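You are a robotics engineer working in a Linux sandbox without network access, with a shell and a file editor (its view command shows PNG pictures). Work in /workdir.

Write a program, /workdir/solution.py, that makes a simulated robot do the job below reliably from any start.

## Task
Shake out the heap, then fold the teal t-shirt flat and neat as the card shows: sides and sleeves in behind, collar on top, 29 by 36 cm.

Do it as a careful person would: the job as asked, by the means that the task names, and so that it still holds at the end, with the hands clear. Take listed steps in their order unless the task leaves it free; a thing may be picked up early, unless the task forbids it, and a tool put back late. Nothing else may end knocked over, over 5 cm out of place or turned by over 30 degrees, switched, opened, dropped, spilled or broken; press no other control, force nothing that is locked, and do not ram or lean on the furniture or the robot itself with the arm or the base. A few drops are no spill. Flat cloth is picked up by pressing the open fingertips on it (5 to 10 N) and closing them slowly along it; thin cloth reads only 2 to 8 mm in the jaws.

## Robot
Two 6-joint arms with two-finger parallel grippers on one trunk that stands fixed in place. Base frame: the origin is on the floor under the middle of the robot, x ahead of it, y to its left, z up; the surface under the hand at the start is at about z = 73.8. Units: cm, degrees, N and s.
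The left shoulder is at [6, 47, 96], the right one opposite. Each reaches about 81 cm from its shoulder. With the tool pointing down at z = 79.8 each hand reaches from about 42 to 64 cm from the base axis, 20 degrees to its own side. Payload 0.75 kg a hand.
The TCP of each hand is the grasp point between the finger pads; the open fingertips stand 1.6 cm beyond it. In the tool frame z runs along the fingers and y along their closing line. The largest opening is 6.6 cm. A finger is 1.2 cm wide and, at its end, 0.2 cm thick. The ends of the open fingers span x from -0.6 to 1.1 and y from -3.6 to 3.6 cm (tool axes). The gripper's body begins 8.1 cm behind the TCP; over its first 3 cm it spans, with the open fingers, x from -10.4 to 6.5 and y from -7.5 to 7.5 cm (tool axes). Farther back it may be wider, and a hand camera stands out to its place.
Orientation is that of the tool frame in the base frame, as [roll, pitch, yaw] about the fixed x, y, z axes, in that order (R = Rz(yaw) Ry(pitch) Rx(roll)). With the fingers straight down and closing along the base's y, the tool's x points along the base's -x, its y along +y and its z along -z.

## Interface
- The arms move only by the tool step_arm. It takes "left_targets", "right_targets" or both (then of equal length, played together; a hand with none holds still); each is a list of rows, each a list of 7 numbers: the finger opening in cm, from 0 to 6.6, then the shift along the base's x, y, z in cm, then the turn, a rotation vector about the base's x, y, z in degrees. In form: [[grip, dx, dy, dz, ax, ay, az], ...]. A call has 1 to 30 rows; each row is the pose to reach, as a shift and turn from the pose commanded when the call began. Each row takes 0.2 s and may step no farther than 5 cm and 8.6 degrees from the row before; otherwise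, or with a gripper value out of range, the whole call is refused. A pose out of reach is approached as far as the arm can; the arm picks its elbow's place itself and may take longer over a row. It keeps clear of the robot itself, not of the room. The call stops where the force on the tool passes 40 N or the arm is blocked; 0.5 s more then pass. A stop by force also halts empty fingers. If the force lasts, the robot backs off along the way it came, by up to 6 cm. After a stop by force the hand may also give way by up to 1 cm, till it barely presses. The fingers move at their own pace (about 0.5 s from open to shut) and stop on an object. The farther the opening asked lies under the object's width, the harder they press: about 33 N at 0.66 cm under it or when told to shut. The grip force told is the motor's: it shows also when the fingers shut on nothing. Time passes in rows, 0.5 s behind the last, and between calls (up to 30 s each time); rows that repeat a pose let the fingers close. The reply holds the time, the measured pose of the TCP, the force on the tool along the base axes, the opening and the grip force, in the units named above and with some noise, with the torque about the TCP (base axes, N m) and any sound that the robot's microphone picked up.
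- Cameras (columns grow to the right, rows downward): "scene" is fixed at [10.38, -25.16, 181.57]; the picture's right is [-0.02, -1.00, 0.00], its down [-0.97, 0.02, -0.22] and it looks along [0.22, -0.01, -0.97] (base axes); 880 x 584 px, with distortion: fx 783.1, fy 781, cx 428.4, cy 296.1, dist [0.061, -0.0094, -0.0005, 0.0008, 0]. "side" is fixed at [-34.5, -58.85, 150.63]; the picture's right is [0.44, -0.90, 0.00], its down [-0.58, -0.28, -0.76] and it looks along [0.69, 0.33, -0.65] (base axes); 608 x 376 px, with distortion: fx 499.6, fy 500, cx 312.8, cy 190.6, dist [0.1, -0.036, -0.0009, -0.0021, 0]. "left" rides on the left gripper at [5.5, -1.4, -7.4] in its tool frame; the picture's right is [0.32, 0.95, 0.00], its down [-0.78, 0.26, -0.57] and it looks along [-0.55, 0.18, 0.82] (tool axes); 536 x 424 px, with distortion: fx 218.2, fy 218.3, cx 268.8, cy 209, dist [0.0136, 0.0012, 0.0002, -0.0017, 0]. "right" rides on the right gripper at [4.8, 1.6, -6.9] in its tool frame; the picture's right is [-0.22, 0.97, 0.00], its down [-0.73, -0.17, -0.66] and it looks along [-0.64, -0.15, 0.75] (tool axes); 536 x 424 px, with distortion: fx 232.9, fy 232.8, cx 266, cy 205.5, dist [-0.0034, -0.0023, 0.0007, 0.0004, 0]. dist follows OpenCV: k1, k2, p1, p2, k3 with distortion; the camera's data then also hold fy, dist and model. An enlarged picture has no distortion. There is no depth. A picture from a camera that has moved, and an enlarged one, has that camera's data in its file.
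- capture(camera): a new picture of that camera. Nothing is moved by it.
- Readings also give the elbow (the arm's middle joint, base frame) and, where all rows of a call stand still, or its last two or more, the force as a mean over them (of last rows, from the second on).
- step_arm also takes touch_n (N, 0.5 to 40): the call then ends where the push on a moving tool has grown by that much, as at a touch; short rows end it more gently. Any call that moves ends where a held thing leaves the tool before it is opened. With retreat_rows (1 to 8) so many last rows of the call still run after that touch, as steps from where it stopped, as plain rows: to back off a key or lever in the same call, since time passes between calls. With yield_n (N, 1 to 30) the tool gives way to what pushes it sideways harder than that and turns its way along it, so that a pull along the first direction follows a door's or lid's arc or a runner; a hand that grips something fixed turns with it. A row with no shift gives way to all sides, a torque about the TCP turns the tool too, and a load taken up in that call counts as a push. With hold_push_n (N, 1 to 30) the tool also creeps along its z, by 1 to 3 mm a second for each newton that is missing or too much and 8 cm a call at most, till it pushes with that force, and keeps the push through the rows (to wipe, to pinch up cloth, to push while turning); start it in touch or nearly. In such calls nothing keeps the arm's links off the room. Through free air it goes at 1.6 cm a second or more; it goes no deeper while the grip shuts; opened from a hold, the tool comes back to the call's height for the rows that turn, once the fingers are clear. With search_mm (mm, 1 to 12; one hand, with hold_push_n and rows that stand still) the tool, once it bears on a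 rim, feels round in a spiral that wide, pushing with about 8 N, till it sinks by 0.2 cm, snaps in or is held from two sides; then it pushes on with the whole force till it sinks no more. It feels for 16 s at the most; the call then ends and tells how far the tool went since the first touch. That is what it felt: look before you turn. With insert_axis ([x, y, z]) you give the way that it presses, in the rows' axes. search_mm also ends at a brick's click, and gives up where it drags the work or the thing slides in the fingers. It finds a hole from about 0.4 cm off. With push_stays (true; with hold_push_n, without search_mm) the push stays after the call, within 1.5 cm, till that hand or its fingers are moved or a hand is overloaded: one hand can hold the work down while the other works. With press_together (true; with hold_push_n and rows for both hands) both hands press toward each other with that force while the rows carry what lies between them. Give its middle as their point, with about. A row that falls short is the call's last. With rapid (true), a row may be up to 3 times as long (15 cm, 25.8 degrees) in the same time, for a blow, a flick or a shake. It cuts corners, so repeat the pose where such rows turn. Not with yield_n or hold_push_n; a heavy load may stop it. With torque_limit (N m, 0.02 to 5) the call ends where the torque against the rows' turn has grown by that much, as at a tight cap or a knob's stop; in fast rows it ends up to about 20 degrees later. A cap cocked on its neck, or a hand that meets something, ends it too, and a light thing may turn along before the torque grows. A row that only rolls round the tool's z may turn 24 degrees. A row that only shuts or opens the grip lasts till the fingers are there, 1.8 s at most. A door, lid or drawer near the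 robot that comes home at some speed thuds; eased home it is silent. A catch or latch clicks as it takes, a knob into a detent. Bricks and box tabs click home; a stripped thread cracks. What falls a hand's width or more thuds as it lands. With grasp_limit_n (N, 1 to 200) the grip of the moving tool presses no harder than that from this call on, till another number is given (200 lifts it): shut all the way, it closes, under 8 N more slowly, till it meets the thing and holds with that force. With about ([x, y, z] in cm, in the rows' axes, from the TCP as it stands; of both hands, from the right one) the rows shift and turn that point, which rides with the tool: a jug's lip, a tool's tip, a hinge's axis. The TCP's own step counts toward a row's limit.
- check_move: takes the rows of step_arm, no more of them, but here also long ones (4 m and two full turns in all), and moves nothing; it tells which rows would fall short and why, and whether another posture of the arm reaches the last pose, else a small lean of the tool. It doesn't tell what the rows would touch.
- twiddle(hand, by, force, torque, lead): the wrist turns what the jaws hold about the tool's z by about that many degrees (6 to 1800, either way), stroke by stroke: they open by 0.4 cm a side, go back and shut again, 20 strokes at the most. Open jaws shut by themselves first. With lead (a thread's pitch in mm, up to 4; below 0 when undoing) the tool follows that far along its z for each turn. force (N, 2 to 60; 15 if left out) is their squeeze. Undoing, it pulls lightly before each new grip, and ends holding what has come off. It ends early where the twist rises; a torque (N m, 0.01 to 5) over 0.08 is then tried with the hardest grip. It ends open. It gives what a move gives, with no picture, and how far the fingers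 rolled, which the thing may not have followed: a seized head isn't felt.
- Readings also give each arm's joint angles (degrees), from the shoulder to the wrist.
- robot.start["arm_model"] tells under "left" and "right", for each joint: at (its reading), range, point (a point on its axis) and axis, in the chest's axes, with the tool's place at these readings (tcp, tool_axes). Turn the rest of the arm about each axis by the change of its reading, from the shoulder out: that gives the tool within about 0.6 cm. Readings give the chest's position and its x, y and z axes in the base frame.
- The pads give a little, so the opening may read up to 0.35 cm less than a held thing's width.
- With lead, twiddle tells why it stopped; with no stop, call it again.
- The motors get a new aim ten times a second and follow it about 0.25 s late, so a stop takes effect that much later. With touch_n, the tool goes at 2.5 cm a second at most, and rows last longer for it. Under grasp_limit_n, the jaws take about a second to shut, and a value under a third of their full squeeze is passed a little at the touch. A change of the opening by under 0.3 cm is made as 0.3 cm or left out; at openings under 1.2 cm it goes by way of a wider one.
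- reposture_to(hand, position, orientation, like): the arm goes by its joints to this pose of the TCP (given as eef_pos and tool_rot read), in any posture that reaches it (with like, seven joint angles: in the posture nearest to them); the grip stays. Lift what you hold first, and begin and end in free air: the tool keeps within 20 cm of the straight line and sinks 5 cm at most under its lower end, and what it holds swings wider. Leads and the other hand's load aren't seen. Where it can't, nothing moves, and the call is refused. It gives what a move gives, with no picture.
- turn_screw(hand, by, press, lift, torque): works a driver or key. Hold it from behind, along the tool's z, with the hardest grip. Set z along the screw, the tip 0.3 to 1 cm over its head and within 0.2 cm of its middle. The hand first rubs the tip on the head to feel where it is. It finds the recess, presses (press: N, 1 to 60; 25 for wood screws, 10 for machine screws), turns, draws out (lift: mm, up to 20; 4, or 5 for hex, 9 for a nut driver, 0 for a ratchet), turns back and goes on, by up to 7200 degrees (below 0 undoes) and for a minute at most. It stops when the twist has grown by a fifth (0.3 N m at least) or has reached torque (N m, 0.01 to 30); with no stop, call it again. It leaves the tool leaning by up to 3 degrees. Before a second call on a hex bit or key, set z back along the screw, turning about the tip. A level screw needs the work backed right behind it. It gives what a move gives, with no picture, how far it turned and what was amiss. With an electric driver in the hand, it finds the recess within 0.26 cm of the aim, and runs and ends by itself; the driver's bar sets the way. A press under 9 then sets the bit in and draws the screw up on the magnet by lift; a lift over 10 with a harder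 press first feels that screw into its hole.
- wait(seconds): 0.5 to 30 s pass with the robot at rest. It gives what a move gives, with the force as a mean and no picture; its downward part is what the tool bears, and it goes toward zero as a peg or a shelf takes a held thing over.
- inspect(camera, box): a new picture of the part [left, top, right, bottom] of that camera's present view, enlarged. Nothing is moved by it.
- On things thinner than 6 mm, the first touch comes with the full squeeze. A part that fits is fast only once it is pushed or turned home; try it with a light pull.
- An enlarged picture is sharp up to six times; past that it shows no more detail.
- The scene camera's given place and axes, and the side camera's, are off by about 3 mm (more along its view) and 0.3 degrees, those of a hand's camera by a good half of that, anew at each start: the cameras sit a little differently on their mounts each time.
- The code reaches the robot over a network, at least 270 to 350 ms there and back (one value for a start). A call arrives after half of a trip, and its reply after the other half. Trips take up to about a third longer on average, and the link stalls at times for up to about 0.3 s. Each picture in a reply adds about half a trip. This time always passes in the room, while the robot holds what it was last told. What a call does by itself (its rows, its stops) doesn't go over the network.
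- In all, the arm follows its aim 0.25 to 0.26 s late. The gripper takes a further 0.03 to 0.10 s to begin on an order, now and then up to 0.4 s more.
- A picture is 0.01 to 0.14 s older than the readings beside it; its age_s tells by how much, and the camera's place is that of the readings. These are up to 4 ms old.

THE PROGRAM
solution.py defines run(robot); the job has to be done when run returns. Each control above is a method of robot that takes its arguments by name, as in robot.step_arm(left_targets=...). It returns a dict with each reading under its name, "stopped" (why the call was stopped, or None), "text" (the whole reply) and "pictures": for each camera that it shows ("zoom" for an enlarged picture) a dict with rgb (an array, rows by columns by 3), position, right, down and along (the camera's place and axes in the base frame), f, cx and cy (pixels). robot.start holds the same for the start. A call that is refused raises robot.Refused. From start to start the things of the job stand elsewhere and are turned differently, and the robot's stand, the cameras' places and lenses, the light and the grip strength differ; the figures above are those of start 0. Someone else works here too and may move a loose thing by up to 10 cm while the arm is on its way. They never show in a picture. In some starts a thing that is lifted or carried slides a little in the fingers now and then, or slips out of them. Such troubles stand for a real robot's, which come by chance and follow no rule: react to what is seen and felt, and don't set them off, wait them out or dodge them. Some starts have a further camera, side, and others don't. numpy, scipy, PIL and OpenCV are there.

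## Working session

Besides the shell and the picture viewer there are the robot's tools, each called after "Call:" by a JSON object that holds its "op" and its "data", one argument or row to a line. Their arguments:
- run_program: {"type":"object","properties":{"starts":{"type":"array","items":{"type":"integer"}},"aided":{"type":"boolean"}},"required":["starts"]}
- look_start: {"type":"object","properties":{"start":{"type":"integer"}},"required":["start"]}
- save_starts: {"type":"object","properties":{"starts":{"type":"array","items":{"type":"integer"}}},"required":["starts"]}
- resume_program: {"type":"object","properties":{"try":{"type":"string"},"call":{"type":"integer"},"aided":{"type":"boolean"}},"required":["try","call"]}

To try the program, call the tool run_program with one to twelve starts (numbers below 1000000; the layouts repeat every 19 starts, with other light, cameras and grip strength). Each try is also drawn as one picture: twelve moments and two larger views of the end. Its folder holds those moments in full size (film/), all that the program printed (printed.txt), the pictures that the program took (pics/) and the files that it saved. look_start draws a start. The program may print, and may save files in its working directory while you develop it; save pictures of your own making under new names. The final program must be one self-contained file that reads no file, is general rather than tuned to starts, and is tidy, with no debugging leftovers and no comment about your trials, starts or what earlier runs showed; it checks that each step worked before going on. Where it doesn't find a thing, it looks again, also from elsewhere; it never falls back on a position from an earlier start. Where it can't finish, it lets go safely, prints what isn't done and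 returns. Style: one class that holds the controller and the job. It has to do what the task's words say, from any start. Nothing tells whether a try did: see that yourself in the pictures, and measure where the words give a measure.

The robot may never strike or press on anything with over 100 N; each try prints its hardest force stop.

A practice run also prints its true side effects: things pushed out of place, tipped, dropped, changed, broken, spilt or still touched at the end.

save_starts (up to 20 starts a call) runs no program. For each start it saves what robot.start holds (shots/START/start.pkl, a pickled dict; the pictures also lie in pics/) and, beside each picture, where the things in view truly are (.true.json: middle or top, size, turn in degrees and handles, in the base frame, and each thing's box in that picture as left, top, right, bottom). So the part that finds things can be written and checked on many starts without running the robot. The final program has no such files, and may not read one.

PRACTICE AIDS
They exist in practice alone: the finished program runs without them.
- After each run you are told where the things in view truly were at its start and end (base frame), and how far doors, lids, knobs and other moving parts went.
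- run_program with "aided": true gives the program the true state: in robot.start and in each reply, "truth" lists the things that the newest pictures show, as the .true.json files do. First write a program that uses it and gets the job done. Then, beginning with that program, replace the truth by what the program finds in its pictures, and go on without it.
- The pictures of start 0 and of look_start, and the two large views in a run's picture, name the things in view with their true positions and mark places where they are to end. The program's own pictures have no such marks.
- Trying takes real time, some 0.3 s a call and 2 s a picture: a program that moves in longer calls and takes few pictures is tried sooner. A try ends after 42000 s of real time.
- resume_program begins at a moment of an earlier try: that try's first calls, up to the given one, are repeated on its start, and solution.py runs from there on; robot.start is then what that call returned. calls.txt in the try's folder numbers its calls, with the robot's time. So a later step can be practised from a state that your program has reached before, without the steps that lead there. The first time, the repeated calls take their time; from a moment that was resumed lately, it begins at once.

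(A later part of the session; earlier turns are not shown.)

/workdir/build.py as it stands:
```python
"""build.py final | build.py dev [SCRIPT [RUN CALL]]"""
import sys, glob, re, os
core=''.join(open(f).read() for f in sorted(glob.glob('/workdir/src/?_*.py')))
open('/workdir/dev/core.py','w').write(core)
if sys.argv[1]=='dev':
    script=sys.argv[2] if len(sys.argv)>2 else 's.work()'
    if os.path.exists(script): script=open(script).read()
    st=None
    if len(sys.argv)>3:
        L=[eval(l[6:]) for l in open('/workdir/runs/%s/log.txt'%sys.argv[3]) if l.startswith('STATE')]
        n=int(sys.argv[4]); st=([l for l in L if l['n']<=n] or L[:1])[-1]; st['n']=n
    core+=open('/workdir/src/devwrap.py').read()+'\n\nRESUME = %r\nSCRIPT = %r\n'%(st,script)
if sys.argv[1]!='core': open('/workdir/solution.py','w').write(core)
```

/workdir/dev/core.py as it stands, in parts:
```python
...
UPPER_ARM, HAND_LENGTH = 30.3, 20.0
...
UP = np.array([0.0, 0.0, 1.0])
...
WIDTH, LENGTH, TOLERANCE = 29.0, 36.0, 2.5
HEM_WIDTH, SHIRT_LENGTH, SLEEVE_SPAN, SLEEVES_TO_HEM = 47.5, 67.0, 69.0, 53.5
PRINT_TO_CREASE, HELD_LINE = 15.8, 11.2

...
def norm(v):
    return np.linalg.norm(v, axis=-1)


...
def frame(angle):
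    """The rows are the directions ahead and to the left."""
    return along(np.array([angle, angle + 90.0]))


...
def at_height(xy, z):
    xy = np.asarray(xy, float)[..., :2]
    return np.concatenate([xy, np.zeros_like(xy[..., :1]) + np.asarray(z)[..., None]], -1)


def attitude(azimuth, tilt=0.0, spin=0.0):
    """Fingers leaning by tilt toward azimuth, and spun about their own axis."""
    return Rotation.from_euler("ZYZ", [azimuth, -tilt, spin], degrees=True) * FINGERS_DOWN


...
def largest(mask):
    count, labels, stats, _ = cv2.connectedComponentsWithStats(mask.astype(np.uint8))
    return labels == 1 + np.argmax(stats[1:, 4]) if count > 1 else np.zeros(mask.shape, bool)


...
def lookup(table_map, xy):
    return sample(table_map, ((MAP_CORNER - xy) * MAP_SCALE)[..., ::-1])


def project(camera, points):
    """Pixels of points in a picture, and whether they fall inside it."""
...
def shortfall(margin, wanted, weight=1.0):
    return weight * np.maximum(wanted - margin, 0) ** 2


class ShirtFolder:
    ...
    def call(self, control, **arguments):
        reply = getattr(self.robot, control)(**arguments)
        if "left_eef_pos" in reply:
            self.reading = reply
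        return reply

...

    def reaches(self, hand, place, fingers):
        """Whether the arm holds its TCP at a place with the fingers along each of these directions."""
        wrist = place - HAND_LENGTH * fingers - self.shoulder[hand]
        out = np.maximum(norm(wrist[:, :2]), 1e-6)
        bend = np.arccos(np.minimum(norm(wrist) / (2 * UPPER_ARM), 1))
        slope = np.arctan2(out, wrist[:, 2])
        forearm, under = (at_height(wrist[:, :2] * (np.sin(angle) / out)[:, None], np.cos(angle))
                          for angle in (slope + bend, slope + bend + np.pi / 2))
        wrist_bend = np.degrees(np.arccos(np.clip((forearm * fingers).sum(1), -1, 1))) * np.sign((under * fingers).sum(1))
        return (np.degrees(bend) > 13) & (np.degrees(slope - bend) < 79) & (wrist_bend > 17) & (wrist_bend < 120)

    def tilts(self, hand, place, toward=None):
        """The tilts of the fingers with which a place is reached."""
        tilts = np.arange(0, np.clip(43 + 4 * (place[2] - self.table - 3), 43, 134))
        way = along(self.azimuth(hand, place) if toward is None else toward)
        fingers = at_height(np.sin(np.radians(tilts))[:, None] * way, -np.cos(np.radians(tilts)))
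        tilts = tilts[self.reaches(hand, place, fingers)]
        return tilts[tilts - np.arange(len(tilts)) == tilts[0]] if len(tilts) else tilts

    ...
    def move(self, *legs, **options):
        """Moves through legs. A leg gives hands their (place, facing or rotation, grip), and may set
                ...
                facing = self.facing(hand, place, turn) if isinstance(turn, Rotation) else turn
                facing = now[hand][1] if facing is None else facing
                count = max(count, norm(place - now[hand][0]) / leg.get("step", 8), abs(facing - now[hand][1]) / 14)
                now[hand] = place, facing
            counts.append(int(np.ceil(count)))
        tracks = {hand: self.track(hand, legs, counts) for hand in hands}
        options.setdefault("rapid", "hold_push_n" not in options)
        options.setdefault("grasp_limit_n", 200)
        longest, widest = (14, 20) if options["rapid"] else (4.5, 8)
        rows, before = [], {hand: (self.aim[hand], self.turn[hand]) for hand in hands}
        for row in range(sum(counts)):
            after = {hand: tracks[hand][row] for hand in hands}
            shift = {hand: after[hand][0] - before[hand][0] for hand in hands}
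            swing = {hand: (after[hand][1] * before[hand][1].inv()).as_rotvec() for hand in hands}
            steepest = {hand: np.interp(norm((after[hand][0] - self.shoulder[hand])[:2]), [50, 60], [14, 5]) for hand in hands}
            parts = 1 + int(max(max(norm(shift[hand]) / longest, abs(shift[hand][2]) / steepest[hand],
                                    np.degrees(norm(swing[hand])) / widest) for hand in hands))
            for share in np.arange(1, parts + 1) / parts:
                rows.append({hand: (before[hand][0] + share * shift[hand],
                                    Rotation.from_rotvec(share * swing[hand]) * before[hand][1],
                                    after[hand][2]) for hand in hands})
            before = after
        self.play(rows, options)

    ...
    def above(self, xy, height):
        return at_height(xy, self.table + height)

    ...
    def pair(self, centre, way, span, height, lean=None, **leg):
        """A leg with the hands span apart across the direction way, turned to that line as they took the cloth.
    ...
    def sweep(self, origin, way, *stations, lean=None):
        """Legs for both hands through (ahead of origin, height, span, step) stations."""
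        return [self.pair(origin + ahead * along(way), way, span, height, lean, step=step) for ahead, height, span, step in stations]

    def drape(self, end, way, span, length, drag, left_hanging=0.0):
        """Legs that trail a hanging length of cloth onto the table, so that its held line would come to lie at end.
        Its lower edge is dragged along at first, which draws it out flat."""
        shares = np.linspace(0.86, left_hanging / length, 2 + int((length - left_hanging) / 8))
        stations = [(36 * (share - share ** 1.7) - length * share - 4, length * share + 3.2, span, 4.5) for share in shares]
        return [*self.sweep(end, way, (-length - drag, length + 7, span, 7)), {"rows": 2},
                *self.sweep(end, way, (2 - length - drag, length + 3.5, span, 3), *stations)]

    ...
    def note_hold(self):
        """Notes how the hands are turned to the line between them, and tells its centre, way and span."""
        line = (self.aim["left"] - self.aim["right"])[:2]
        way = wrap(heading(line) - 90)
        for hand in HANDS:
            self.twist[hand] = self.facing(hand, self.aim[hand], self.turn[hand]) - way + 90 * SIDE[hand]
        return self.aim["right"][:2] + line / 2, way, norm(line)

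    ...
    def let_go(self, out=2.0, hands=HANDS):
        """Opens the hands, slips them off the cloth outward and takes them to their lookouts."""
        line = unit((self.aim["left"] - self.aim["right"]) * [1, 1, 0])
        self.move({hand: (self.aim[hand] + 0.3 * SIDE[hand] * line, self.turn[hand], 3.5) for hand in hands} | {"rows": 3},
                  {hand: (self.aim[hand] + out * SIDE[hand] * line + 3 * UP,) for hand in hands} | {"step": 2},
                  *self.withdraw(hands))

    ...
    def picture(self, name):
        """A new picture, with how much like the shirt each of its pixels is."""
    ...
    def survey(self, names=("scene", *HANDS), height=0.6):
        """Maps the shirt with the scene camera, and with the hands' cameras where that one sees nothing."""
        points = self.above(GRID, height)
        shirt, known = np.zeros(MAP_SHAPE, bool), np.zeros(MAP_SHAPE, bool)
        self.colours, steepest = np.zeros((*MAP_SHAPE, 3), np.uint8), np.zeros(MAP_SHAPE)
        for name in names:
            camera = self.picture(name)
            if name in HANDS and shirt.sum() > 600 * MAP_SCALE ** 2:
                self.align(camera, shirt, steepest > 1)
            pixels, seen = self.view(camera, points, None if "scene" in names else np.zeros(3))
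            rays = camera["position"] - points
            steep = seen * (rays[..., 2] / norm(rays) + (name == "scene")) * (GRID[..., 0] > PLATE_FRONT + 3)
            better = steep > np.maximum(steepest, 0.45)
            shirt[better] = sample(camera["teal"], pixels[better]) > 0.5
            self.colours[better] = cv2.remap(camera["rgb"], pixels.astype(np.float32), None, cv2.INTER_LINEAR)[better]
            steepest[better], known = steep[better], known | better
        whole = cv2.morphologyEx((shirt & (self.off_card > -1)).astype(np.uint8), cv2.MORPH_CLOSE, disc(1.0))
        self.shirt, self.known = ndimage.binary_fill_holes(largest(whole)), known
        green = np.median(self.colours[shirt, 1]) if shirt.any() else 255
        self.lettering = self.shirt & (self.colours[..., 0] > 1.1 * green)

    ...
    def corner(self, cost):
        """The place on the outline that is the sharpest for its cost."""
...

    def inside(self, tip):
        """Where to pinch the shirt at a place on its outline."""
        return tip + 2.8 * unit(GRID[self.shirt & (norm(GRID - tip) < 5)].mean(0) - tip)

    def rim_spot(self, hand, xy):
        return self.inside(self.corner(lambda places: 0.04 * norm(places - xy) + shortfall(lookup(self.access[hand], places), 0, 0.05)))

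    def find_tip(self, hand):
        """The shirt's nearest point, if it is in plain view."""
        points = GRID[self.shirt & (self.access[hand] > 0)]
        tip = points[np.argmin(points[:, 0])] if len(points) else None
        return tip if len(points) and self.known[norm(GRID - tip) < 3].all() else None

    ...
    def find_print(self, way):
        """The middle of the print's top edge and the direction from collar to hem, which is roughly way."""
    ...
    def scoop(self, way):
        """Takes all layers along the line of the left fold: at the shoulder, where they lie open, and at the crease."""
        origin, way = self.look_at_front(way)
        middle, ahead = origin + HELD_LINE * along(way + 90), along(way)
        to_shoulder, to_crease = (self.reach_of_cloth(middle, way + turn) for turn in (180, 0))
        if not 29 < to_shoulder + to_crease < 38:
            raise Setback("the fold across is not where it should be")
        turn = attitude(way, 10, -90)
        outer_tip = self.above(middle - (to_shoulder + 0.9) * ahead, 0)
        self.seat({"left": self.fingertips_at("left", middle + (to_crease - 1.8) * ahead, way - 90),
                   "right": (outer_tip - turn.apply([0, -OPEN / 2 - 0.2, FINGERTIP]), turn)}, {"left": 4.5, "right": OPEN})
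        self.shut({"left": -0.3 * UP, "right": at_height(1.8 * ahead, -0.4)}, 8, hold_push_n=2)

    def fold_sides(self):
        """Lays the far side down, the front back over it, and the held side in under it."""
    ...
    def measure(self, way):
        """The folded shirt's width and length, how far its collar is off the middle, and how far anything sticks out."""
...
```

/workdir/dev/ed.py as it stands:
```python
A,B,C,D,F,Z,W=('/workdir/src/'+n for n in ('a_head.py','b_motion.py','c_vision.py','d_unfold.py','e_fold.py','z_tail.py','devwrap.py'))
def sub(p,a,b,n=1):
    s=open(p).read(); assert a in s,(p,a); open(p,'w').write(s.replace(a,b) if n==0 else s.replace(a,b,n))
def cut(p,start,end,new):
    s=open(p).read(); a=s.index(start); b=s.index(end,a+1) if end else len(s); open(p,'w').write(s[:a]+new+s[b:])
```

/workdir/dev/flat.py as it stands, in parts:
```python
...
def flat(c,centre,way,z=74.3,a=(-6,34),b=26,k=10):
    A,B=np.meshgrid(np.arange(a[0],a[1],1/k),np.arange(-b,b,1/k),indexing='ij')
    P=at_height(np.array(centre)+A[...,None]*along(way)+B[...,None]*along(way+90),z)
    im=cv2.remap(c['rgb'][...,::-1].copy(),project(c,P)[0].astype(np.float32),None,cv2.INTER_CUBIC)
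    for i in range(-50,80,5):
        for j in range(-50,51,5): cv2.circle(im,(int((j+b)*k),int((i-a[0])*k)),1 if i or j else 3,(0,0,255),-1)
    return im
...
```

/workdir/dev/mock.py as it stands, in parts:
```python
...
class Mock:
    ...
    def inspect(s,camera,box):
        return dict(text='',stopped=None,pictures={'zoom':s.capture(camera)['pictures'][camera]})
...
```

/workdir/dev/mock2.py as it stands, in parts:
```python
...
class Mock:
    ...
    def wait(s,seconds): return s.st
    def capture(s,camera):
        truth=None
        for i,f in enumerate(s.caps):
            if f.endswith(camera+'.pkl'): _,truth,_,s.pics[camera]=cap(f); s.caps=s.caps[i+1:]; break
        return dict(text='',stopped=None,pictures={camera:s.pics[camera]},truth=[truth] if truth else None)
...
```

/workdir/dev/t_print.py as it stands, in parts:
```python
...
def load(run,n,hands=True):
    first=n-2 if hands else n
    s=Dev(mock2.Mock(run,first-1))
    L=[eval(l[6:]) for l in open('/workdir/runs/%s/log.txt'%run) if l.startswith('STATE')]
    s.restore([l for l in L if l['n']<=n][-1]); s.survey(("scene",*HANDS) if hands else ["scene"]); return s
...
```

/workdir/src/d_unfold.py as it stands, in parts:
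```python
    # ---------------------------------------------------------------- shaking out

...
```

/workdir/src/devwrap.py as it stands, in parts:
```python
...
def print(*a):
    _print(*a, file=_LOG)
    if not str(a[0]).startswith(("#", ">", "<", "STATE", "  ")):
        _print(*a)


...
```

View /workdir/view/a.png

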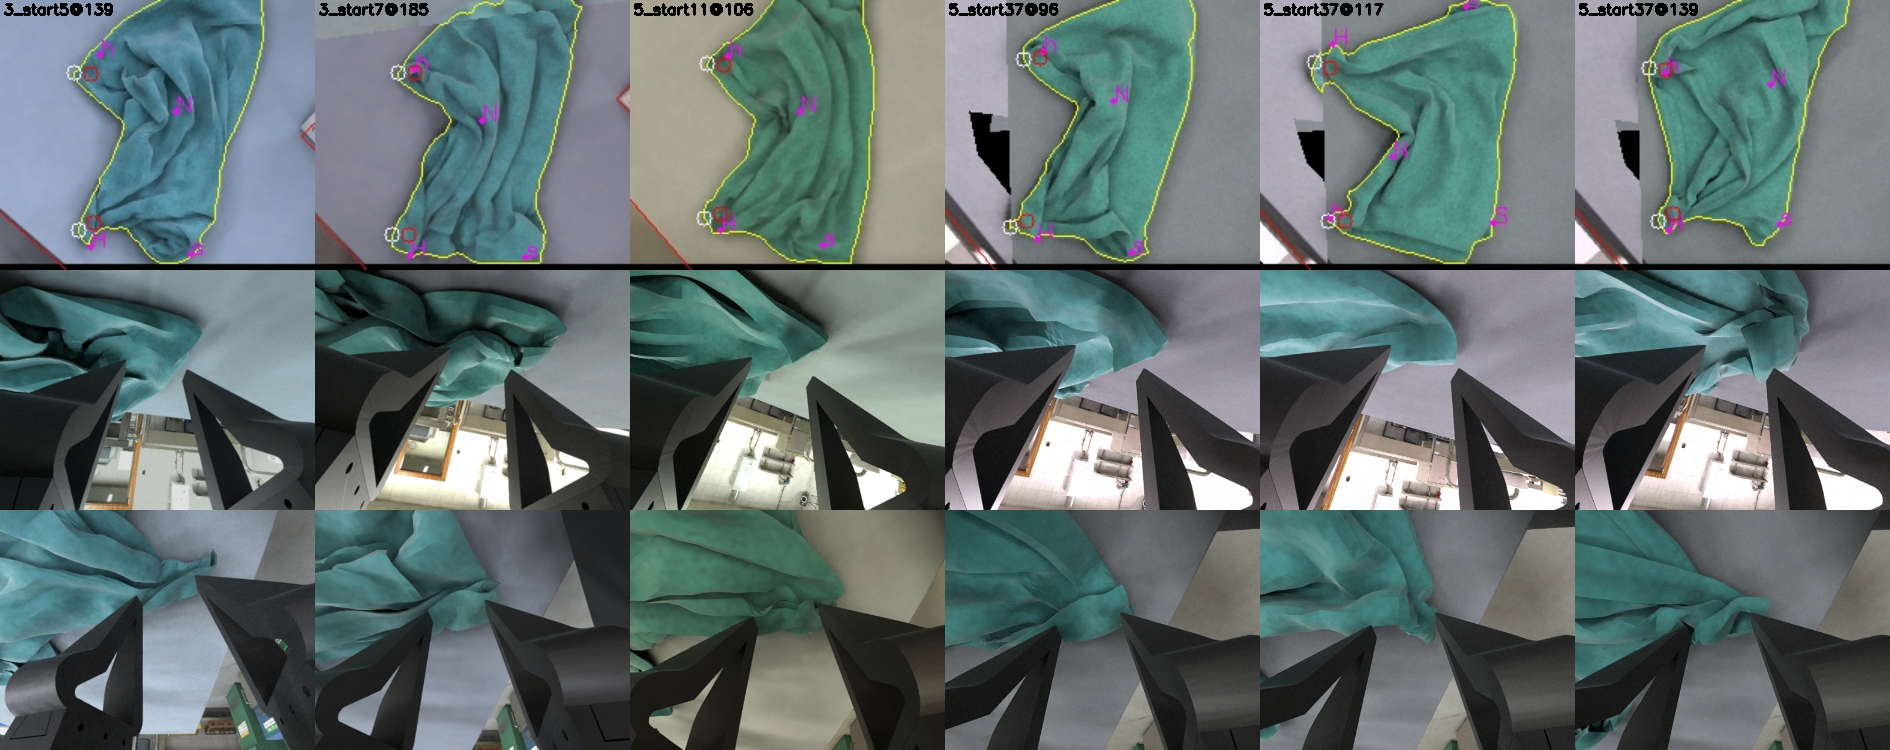

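```bash
cd /workdir; for k in 0 2 4 8 13 35 3 5 7 9 12 15; do echo -n "$k: "; ls shots/$k/pics | grep -c side.png; done; for k in 8 13 35 2; do grep -B3 -e '^> scoop' runs/035_start$k/log.txt | grep '^#' | tail -1 | cut -c1-60; done; grep -h -e '^> pinch' -e '^> look_c' -e offset_seen -e step_arm runs/035_start13/log.txt | sed -n '/^#93/,/^#124/p' | cut -c1-200
```

```text
0: 1
2: 1
4: 1
8: 1
13: 1
35: 1
3: 1
5: 1
7: 1
9: 1
12: 1
15: 1
#98 step_arm 61/3613 t=228.1 | l [48.9 44.5 116.0] e[0.9 0.5
#112 step_arm 38/4148 t=259.6 | l [48.9 44.1 116.2] e[0.9 0.
#96 step_arm 58/3346 t=207.3 | l [49.1 44.2 116.9] e[1.1 0.2
#171 step_arm 23/5249 t=370.0 | l [48.7 44.0 116.5] e[0.7 -0
#93 step_arm 5/3384 t=210.0 | l [61.9 14.6 78.7] e[-0.3 -0.1 -0.3] F[0.8 0.2 1.3] w3.47 g0 | r [67.8 -26.7 78.3] e[-0.3 -0.2 -0.6] F[0.5 0.2 1.8] w3.53 g0
< offset_seen [0.2, 0.4]
< offset_seen [-0.4, 0.2]
#96 step_arm 15/3401 t=212.6 | l [61.8 15.3 75.2] e[-0.6 0.1 -0.7] F[-3.4 0.9 1.4] w3.47 g0 | r [67.4 -26.8 75.8] e[-0.3 -0.5 -0.2] F[-2.5 -1.3 4.7] w3.53 g0
#97 step_arm 42/3443 t=215.0 | l [63.1 14.7 75.0] e[0.7 -0.5 -0.2] F[-5.8 3.5 6.7] w3.47 g0 | r [68.0 -26.4 75.7] e[0.3 -0.1 -0.0] F[-3.9 -1.4 6.2] w3.53 g0
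#98 step_arm 70/3512 t=219.4 | l [63.2 14.5 75.0] e[0.1 -0.2 0.0] F[0.1 -0.5 4.6] w0.39 g6 | r [67.9 -25.8 75.7] e[-0.1 0.6 -0.1] F[-1.8 0.0 7.0] w0.00 g26
#99 step_arm 23/3535 t=220.8 | l [62.8 14.8 77.7] e[-0.5 0.2 -2.3] F[4.5 -2.1 -2.0] w0.39 g6 | r [67.3 -26.0 78.3] e[-0.6 -0.2 -2.4] F[3.7 1.3 -2.6] w0.00 g26
#100 step_arm 23/3559 t=222.5 | l [62.7 14.8 77.7] e[-0.5 0.3 -2.3] F[4.2 -1.6 -1.7] w0.34 g13
#101 step_arm 17/3576 t=223.7 | l [62.7 14.8 77.6] e[-0.6 0.2 -2.4] F[5.6 -2.3 -1.3] w0.28 g34
> look_closely right [68.76, -25.93]
#102 step_arm 32/3607 t=225.7 | r [56.2 -30.3 88.0] e[-0.3 -0.2 -0.4] F[-3.6 -1.9 -0.8] w6.58 g0
#104 step_arm 58/3672 t=229.4 | r [67.9 -25.5 78.3] e[-0.4 -0.1 -0.6] F[-1.9 -0.9 1.0] w4.23 g0
< offset_seen [-1.0, -1.0]
#106 step_arm 29/3707 t=231.4 | r [67.0 -26.4 75.7] e[-0.3 -0.1 -0.3] F[-1.3 0.2 3.9] w4.23 g0
#107 step_arm 44/3751 t=233.9 | r [67.5 -26.3 75.7] e[0.1 0.0 -0.0] F[-3.8 -1.7 6.7] w4.23 g0
#108 step_arm 168/3919 t=243.1 | r [67.7 -26.1 75.6] e[0.2 0.3 -0.1] F[-0.6 0.0 8.2] w0.25 g33
#109 step_arm 25/3944 t=244.6 | r [67.0 -26.2 78.2] e[-0.6 -0.2 -2.4] F[4.2 0.7 -1.9] w0.25 g33
#110 step_arm 60/4003 t=248.6 | l [54.9 15.0 119.6] e[-0.1 -0.9 -0.9] F[-3.8 1.0 -3.1] w0.28 g33 | r [59.8 -28.3 119.7] e[-0.1 0.9 -0.8] F[-4.2 0.5 -4.2] w0.28 g33
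#111 step_arm 107/4110 t=255.4 | l [57.0 15.3 75.9] e[-0.8 -0.3 -0.2] F[-5.6 1.5 2.2] w0.28 g33 | r [71.8 -23.8 75.8] e[-0.3 -0.1 -0.2] F[-0.3 -0.7 2.2] w0.25 g33
#112 step_arm 38/4148 t=259.6 | l [48.9 44.1 116.2] e[0.9 0.1 -1.3] F[0.5 0.5 -1.7] w6.55 g0 | r [48.3 -52.6 117.1] e[0.3 -0.6 -0.4] F[-3.3 1.2 -2.1] w6.61 g0
#116 step_arm 4/4155 t=266.3 | l [60.4 4.5 78.5] e[-0.3 0.0 -0.4] F[0.1 0.4 0.9] w4.65 g0 | r [33.4 -9.4 80.1] e[0.0 -0.4 0.2] F[0.3 -0.4 0.9] w6.61 g0
< offset_seen [0.6, 0.0]
< offset_seen [0.0, 0.0]
#119 step_arm 9/4166 t=269.0 | l [61.0 4.6 75.7] e[-0.3 0.1 -0.2] F[-4.7 3.3 5.3] w4.65 g0 | r [33.3 -9.5 77.0] e[-0.0 -0.4 0.1] F[0.4 -0.1 2.0] w6.61 g0
#120 step_arm 29/4195 t=271.5 | l [61.5 4.2 75.7] e[0.2 -0.2 -0.0] F[-2.6 1.6 5.2] w4.68 g0 | r [33.4 -9.3 75.5] e[0.0 -0.3 -1.5] F[-5.8 -9.4 14.0] w6.61 g0
#121 step_arm 46/4241 t=274.9 | l [61.4 4.0 75.6] e[-0.1 -0.2 -0.1] F[3.0 -2.9 4.8] w0.39 g5 | r [35.0 -8.2 75.1] e[-0.0 0.3 -0.3] F[-1.8 -2.4 1.6] w0.36 g8
#122 step_arm 20/4261 t=276.4 | l [61.0 4.5 78.2] e[-0.4 0.5 -2.4] F[5.1 -4.1 -1.7] w0.36 g4 | r [34.8 -8.8 78.7] e[-0.3 -0.5 -1.4] F[1.0 0.7 -1.5] w0.34 g6
#123 step_arm 17/4278 t=278.0 | l [61.1 4.6 78.2] e[-0.3 0.6 -2.5] F[3.3 -3.8 -2.4] w0.31 g14 | r [34.8 -8.7 78.9] e[-0.2 -0.5 -1.2] F[0.2 0.8 -3.3] w0.28 g14
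#124 step_arm 16/4295 t=279.6 | l [60.9 4.7 78.0] e[-0.5 0.7 -2.6] F[1.6 -0.6 -2.2] w0.28 g34 | r [34.8 -8.7 78.9] e[-0.2 -0.5 -1.2] F[1.6 2.0 -1.5] w0.25 g33
```

```bash
cd /workdir; cat > /tmp/e.py <<'EOF'
import sys; sys.path.insert(0,'/workdir/dev')
from ed import *
cut(B,"    def reaches","    def tilts",'''    def posture(self, hand, place, fingers):
        """The angles at shoulder, elbow and wrist that put the TCP at a place, for each direction of the fingers."""
        wrist = place - HAND_LENGTH * fingers - self.shoulder[hand]
        out = np.maximum(norm(wrist[..., :2]), 1e-6)
        bend = np.arccos(np.minimum(norm(wrist) / (2 * UPPER_ARM), 1))
        slope = np.arctan2(out, wrist[..., 2])
        forearm, under = (at_height(wrist[..., :2] * (np.sin(angle) / out)[..., None], np.cos(angle))
                          for angle in (slope + bend, slope + bend + np.pi / 2))
        wrist_bend = np.arccos(np.clip((forearm * fingers).sum(-1), -1, 1)) * np.sign((under * fingers).sum(-1))
        return np.degrees([slope - bend, 2 * bend, wrist_bend])

    def reaches(self, hand, place, fingers):
        shoulder, elbow, wrist = self.posture(hand, place, fingers)
        return (shoulder < 79) & (elbow > 26) & (wrist > 17) & (wrist < 120)

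    def rows_needed(self, hand, start, end, rapid):
        """How many rows a step between two poses takes. An outstretched arm is slow to lift."""
        longest, widest = (14, 20) if rapid else (4.5, 8)
        shift, out = end[0] - start[0], norm((end[0] - self.shoulder[hand])[:2])
        before, after = (self.posture(hand, pose[0], pose[1].apply(UP))[0] for pose in (start, end))
        return 1 + int(max(norm(shift) / longest, np.degrees((end[1] * start[1].inv()).magnitude()) / widest,
                           abs(shift[2]) / np.interp(out, [50, 60], [14, 5]), (before - after) / np.interp(out, [54, 60, 68], [30, 10, 5])))

''')
cut(B,"        longest, widest = (14, 20) if options","            for share in np.arange(1, parts",'''        rows, before = [], {hand: (self.aim[hand], self.turn[hand]) for hand in hands}
        for row in range(sum(counts)):
            after = {hand: tracks[hand][row] for hand in hands}
            shift = {hand: after[hand][0] - before[hand][0] for hand in hands}
            swing = {hand: (after[hand][1] * before[hand][1].inv()).as_rotvec() for hand in hands}
            parts = max(self.rows_needed(hand, before[hand], after[hand], options["rapid"]) for hand in hands)
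''')
cut(B,"    def drape","    # ------",'''    def drape(self, start, way, span, length, height):
        """Legs that trail a hanging length of cloth onto the table from start on, till the hands are down at height.
        They run ahead of it, so that it is dragged a little and drawn out flat."""
        drops = np.linspace(0, length - height, 2 + int((length - height) / 6.2))
        stations = [(drop + LEAD * (1 - np.exp(-drop / 6)), length - drop, span, 4.5) for drop in drops]
        return [self.pair(start, way, span, length + 6, step=7), {"rows": 3}, *self.sweep(start, way, *stations)]

''')
sub(A,"PRINT_TO_CREASE, HELD_LINE = 15.8, 11.2","PRINT_TO_CREASE, HELD_LINE, LEAD = 16.1, 11.2, 9.5")
sub(A,"47.5, 67.0, 69.0, 53.5","47.5, 68.5, 69.0, 55.0")
sub(C,"self.shirt, self.known = ndimage.binary_fill_holes(largest(whole)), known","self.shirt, self.known = ndimage.binary_fill_holes(largest(whole)), known")
sub(C,'''    def inside(self, tip):
        """Where to pinch the shirt at a place on its outline."""
        return tip + 2.8 *''','''    def inside(self, tip, depth=2.8):
        """Where to pinch the shirt at a place on its outline."""
        return tip + depth *''')
cut(C,"    def rim_spot","    def find_tip",'''    def rim_spot(self, hand, xy, depth=2.8):
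        """Where a hand can pinch the corner near xy."""
        tip = self.corner(lambda places: 0.04 * norm(places - xy) + shortfall(lookup(self.access[hand], places), 0, 0.05))
        return self.inside(tip, depth)

''')
sub(F,'''        turn = attitude(way, 10, -90)
        outer_tip = self.above(middle - (to_shoulder + 0.9) * ahead, 0)
''','''        outer_tip = self.above(middle - (to_shoulder + 0.9) * ahead, 0)
        for roll in range(0, 40, 3):
            turn = Rotation.from_rotvec(at_height(roll * ahead, 0), degrees=True) * attitude(way, 10, -90)
            if self.reaches("right", outer_tip + at_height([6, 2] @ frame(way), 2), turn.apply(UP)):
                break
''')
EOF
python3 /tmp/e.py; cat > dev/s1.py <<'EOF'
def look(s, c, h):
    cam = s.robot.start["pictures"].get("side") or s.sidecam
    cam = {**cam, **{k: np.array(cam[k], float) for k in ("position", "right", "down", "along")}}
    px = project(cam, s.above(c, h))[0]
    s.call("inspect", camera="side", box=[int(max(px[0] - 130, 0)), int(max(px[1] - 100, 0)), int(min(px[0] + 130, cam["rgb"].shape[1])), int(min(px[1] + 100, cam["rgb"].shape[0]))])
    s.call("capture", camera="right"); s.call("capture", camera="left"); s.survey(["scene"], 1.5)
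s.sidecam = s.picture("side")
s.scoop(22.0)
centre, way, rest = s.note_hold(); span = rest + 2.5
s.move(*s.sweep(centre, way, (0, 12, rest + 1, 3), (0, 35, span, 6)))
edge, way = np.array([36.0, -7.0]), 0.0
T = [([(-1.5, 50.5), (14.5, 42.5), (25.5, 33.5), (26, 20.5)], [(15, 11), (8, 5)]),
     ([(-8, 50.5), (4, 44), (14, 37), (29, 22)], [(27, 18.5), (18, 10.5), (10, 5)]),
     ([(-8, 50.5), (4, 44), (14, 37), (26, 26), (27, 21)], [(24, 16), (16, 9.5), (8, 5)])]
for out, back in T:
    s.move(*s.sweep(edge, way, *[(out[0][0], h, span, 7) for h in (54, 50, 56)]), {"rows": 2})
    print("> hang"); look(s, edge, 25)
    s.move(*s.sweep(edge, way, *[(*p, span, 4) for p in out]))
    print("> turn"); look(s, edge + [20, 0], 8)
    s.move(*[s.pair(edge + [p[0], 0], way, span - 0.7, p[1], 40 if p[0] < 19 else None, step=4) for p in back], s.pair(edge + [back[-1][0] - 8, 0], way, rest + 0.7, 3, 35, step=2))
    print("> down"); look(s, edge + [12, 0], 3)
    if out is not T[-1][0]: s.move(s.pair(edge + [12, 0], way, span, 25, step=6))
s.let_go()
print("END", np.round(s.measure(90.0), 1), round(s.truth["top_z"] - s.table, 1))
origin, way = s.find_print(90.0)
print("> stereo", origin.round(2).tolist(), way)
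for aside in (-12, 0):
    s.move({"right": (s.above(origin + [aside, 3] @ frame(way), 36), attitude(way - 90, 32))}, {"rows": 2})
    s.call("capture", camera="right")
EOF
python3 build.py dev dev/s1.py 035_start8 98; python3 - <<'EOF'
import sys; sys.path.insert(0,'/workdir/dev')
from ed import *
sub('/workdir/dev/mock2.py',"    def capture(s,camera):","    def inspect(s,camera,box): return dict(text='',stopped=None,pictures={'zoom':s.pics[camera]})\n    def capture(s,camera):")
EOF
python3 dev/mock2.py 035_start8 98
```

```text
END [32.1 31.3 -0.5  3.1] 4.1
```

Call:
{"op": "resume_program", "data": {
  "try": "035_start8",
  "call": 98,
  "aided": true
}}

```text
start 8: the program ran to its end; ended at 318 s after 70 calls; force stops 0; side effects: none; picture: runs/036_start8/film.png
truly, at the start (base frame, cm): teal t-shirt middle [36.6, -7.2, 77.5], its own corners (two of the hem, then the upper outer ends) [[29.8, -0.7, 73.5], [38.7, -6.8, 73.2], [21.9, -9.5, 74.2], [36.6, 1.9, 73.2]], the middle of its top edge [41.4, -17.6, 73.5], 12% lying open; folding card middle [32.0, -56.7, 82.9], turned -118.0 degrees
truly, at the end (base frame, cm): teal t-shirt middle [43.3, -4.8, 75.0], its own corners (two of the hem, then the upper outer ends) [[34.8, -16.0, 73.2], [46.0, -18.6, 74.1], [46.1, -8.3, 74.4], [32.5, -8.9, 73.6]], the middle of its top edge [43.4, -22.0, 73.7], 21% lying open
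END [24.7 35.5  3.1  1.7] 6.2
```

```bash
cd /workdir; cat > dev/looks.py <<'EOF'
import sys,glob,re,cv2,numpy as np,pickle
P='/workdir/runs/%s/'%sys.argv[1]; L=open(P+'log.txt').read().split('\n'); cols=[]
def im(n,name): return cv2.imdecode(pickle.load(open(P+'cap_%03d_%s.pkl'%(n,name),'rb'))[3]['rgb'],1)
for i,l in enumerate(L):
    if re.fullmatch('> (%s)'%sys.argv[2],l):
        n=int(L[i+1].split()[0][1:]); W=320
        c=[cv2.resize(im(n,'zoom'),(W,246),interpolation=cv2.INTER_AREA),cv2.resize(im(n+1,'right')[:250,100:436],(W,238)),cv2.resize(im(n+2,'left')[:250,100:436],(W,238)),cv2.resize(cv2.imread(P+'dbg_%03d.jpg'%(n+3))[130:330,160:380],(W,290))]
        cv2.putText(c[0],l[2:]+' %d'%n,(3,16),0,.6,(0,255,255),2); cols.append(np.vstack(c)); print(l,[x for x in L[i:i+8] if 'TRUTH' in x][0])
cv2.imwrite('/workdir/view/a.png',np.hstack(cols[:6]))
EOF
python3 dev/looks.py 036_start8 'hang'; cp view/a.png view/b.png; python3 dev/looks.py 036_start8 'turn|down'
```

```text
> hang    TRUTH [[30.5, -16.2, 97.1], [34.4, -16.9, 115.8], [29.4, -8.1, 107.0], [39.6, -10.0, 86.1]] neck [35.8, -21.3, 121.8] open 0.12 top 131.2
> hang    TRUTH [[23.4, -14.7, 97.2], [27.6, -17.4, 115.9], [24.0, -8.8, 106.8], [31.1, -10.1, 85.8]] neck [29.2, -20.9, 121.8] open 0.11 top 131.3
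> hang    TRUTH [[22.3, -14.2, 97.5], [26.9, -16.9, 115.8], [23.9, -8.7, 107.0], [30.1, -10.2, 85.5]] neck [28.7, -20.8, 121.8] open 0.1 top 131.4
> turn    TRUTH [[54.6, -17.6, 73.3], [62.2, -18.7, 79.5], [59.9, -7.5, 75.3], [53.9, -8.1, 73.4]] neck [64.0, -21.5, 85.6] open 0.16 top 94.9
> down    TRUTH [[45.6, -17.5, 73.2], [45.6, -18.2, 74.5], [50.1, -7.5, 75.0], [47.3, -7.6, 73.2]] neck [43.5, -21.8, 74.1] open 0.26 top 79.5
> turn    TRUTH [[46.4, -16.0, 74.2], [63.4, -17.0, 81.5], [57.8, -8.8, 74.9], [44.3, -8.3, 73.7]] neck [66.7, -21.8, 88.4] open 0.2 top 97.2
> down    TRUTH [[36.5, -16.3, 73.2], [47.4, -17.4, 74.9], [47.4, -8.1, 74.2], [35.0, -8.6, 73.2]] neck [45.2, -21.9, 74.5] open 0.2 top 79.7
> turn    TRUTH [[47.2, -16.4, 74.2], [60.8, -19.1, 79.7], [58.8, -8.8, 74.9], [44.0, -8.6, 74.0]] neck [65.0, -21.8, 86.4] open 0.2 top 95.5
> down    TRUTH [[34.8, -16.3, 73.2], [45.8, -18.7, 74.4], [46.0, -8.3, 74.4], [32.7, -9.0, 73.4]] neck [43.0, -22.0, 73.9] open 0.2 top 79.3
```

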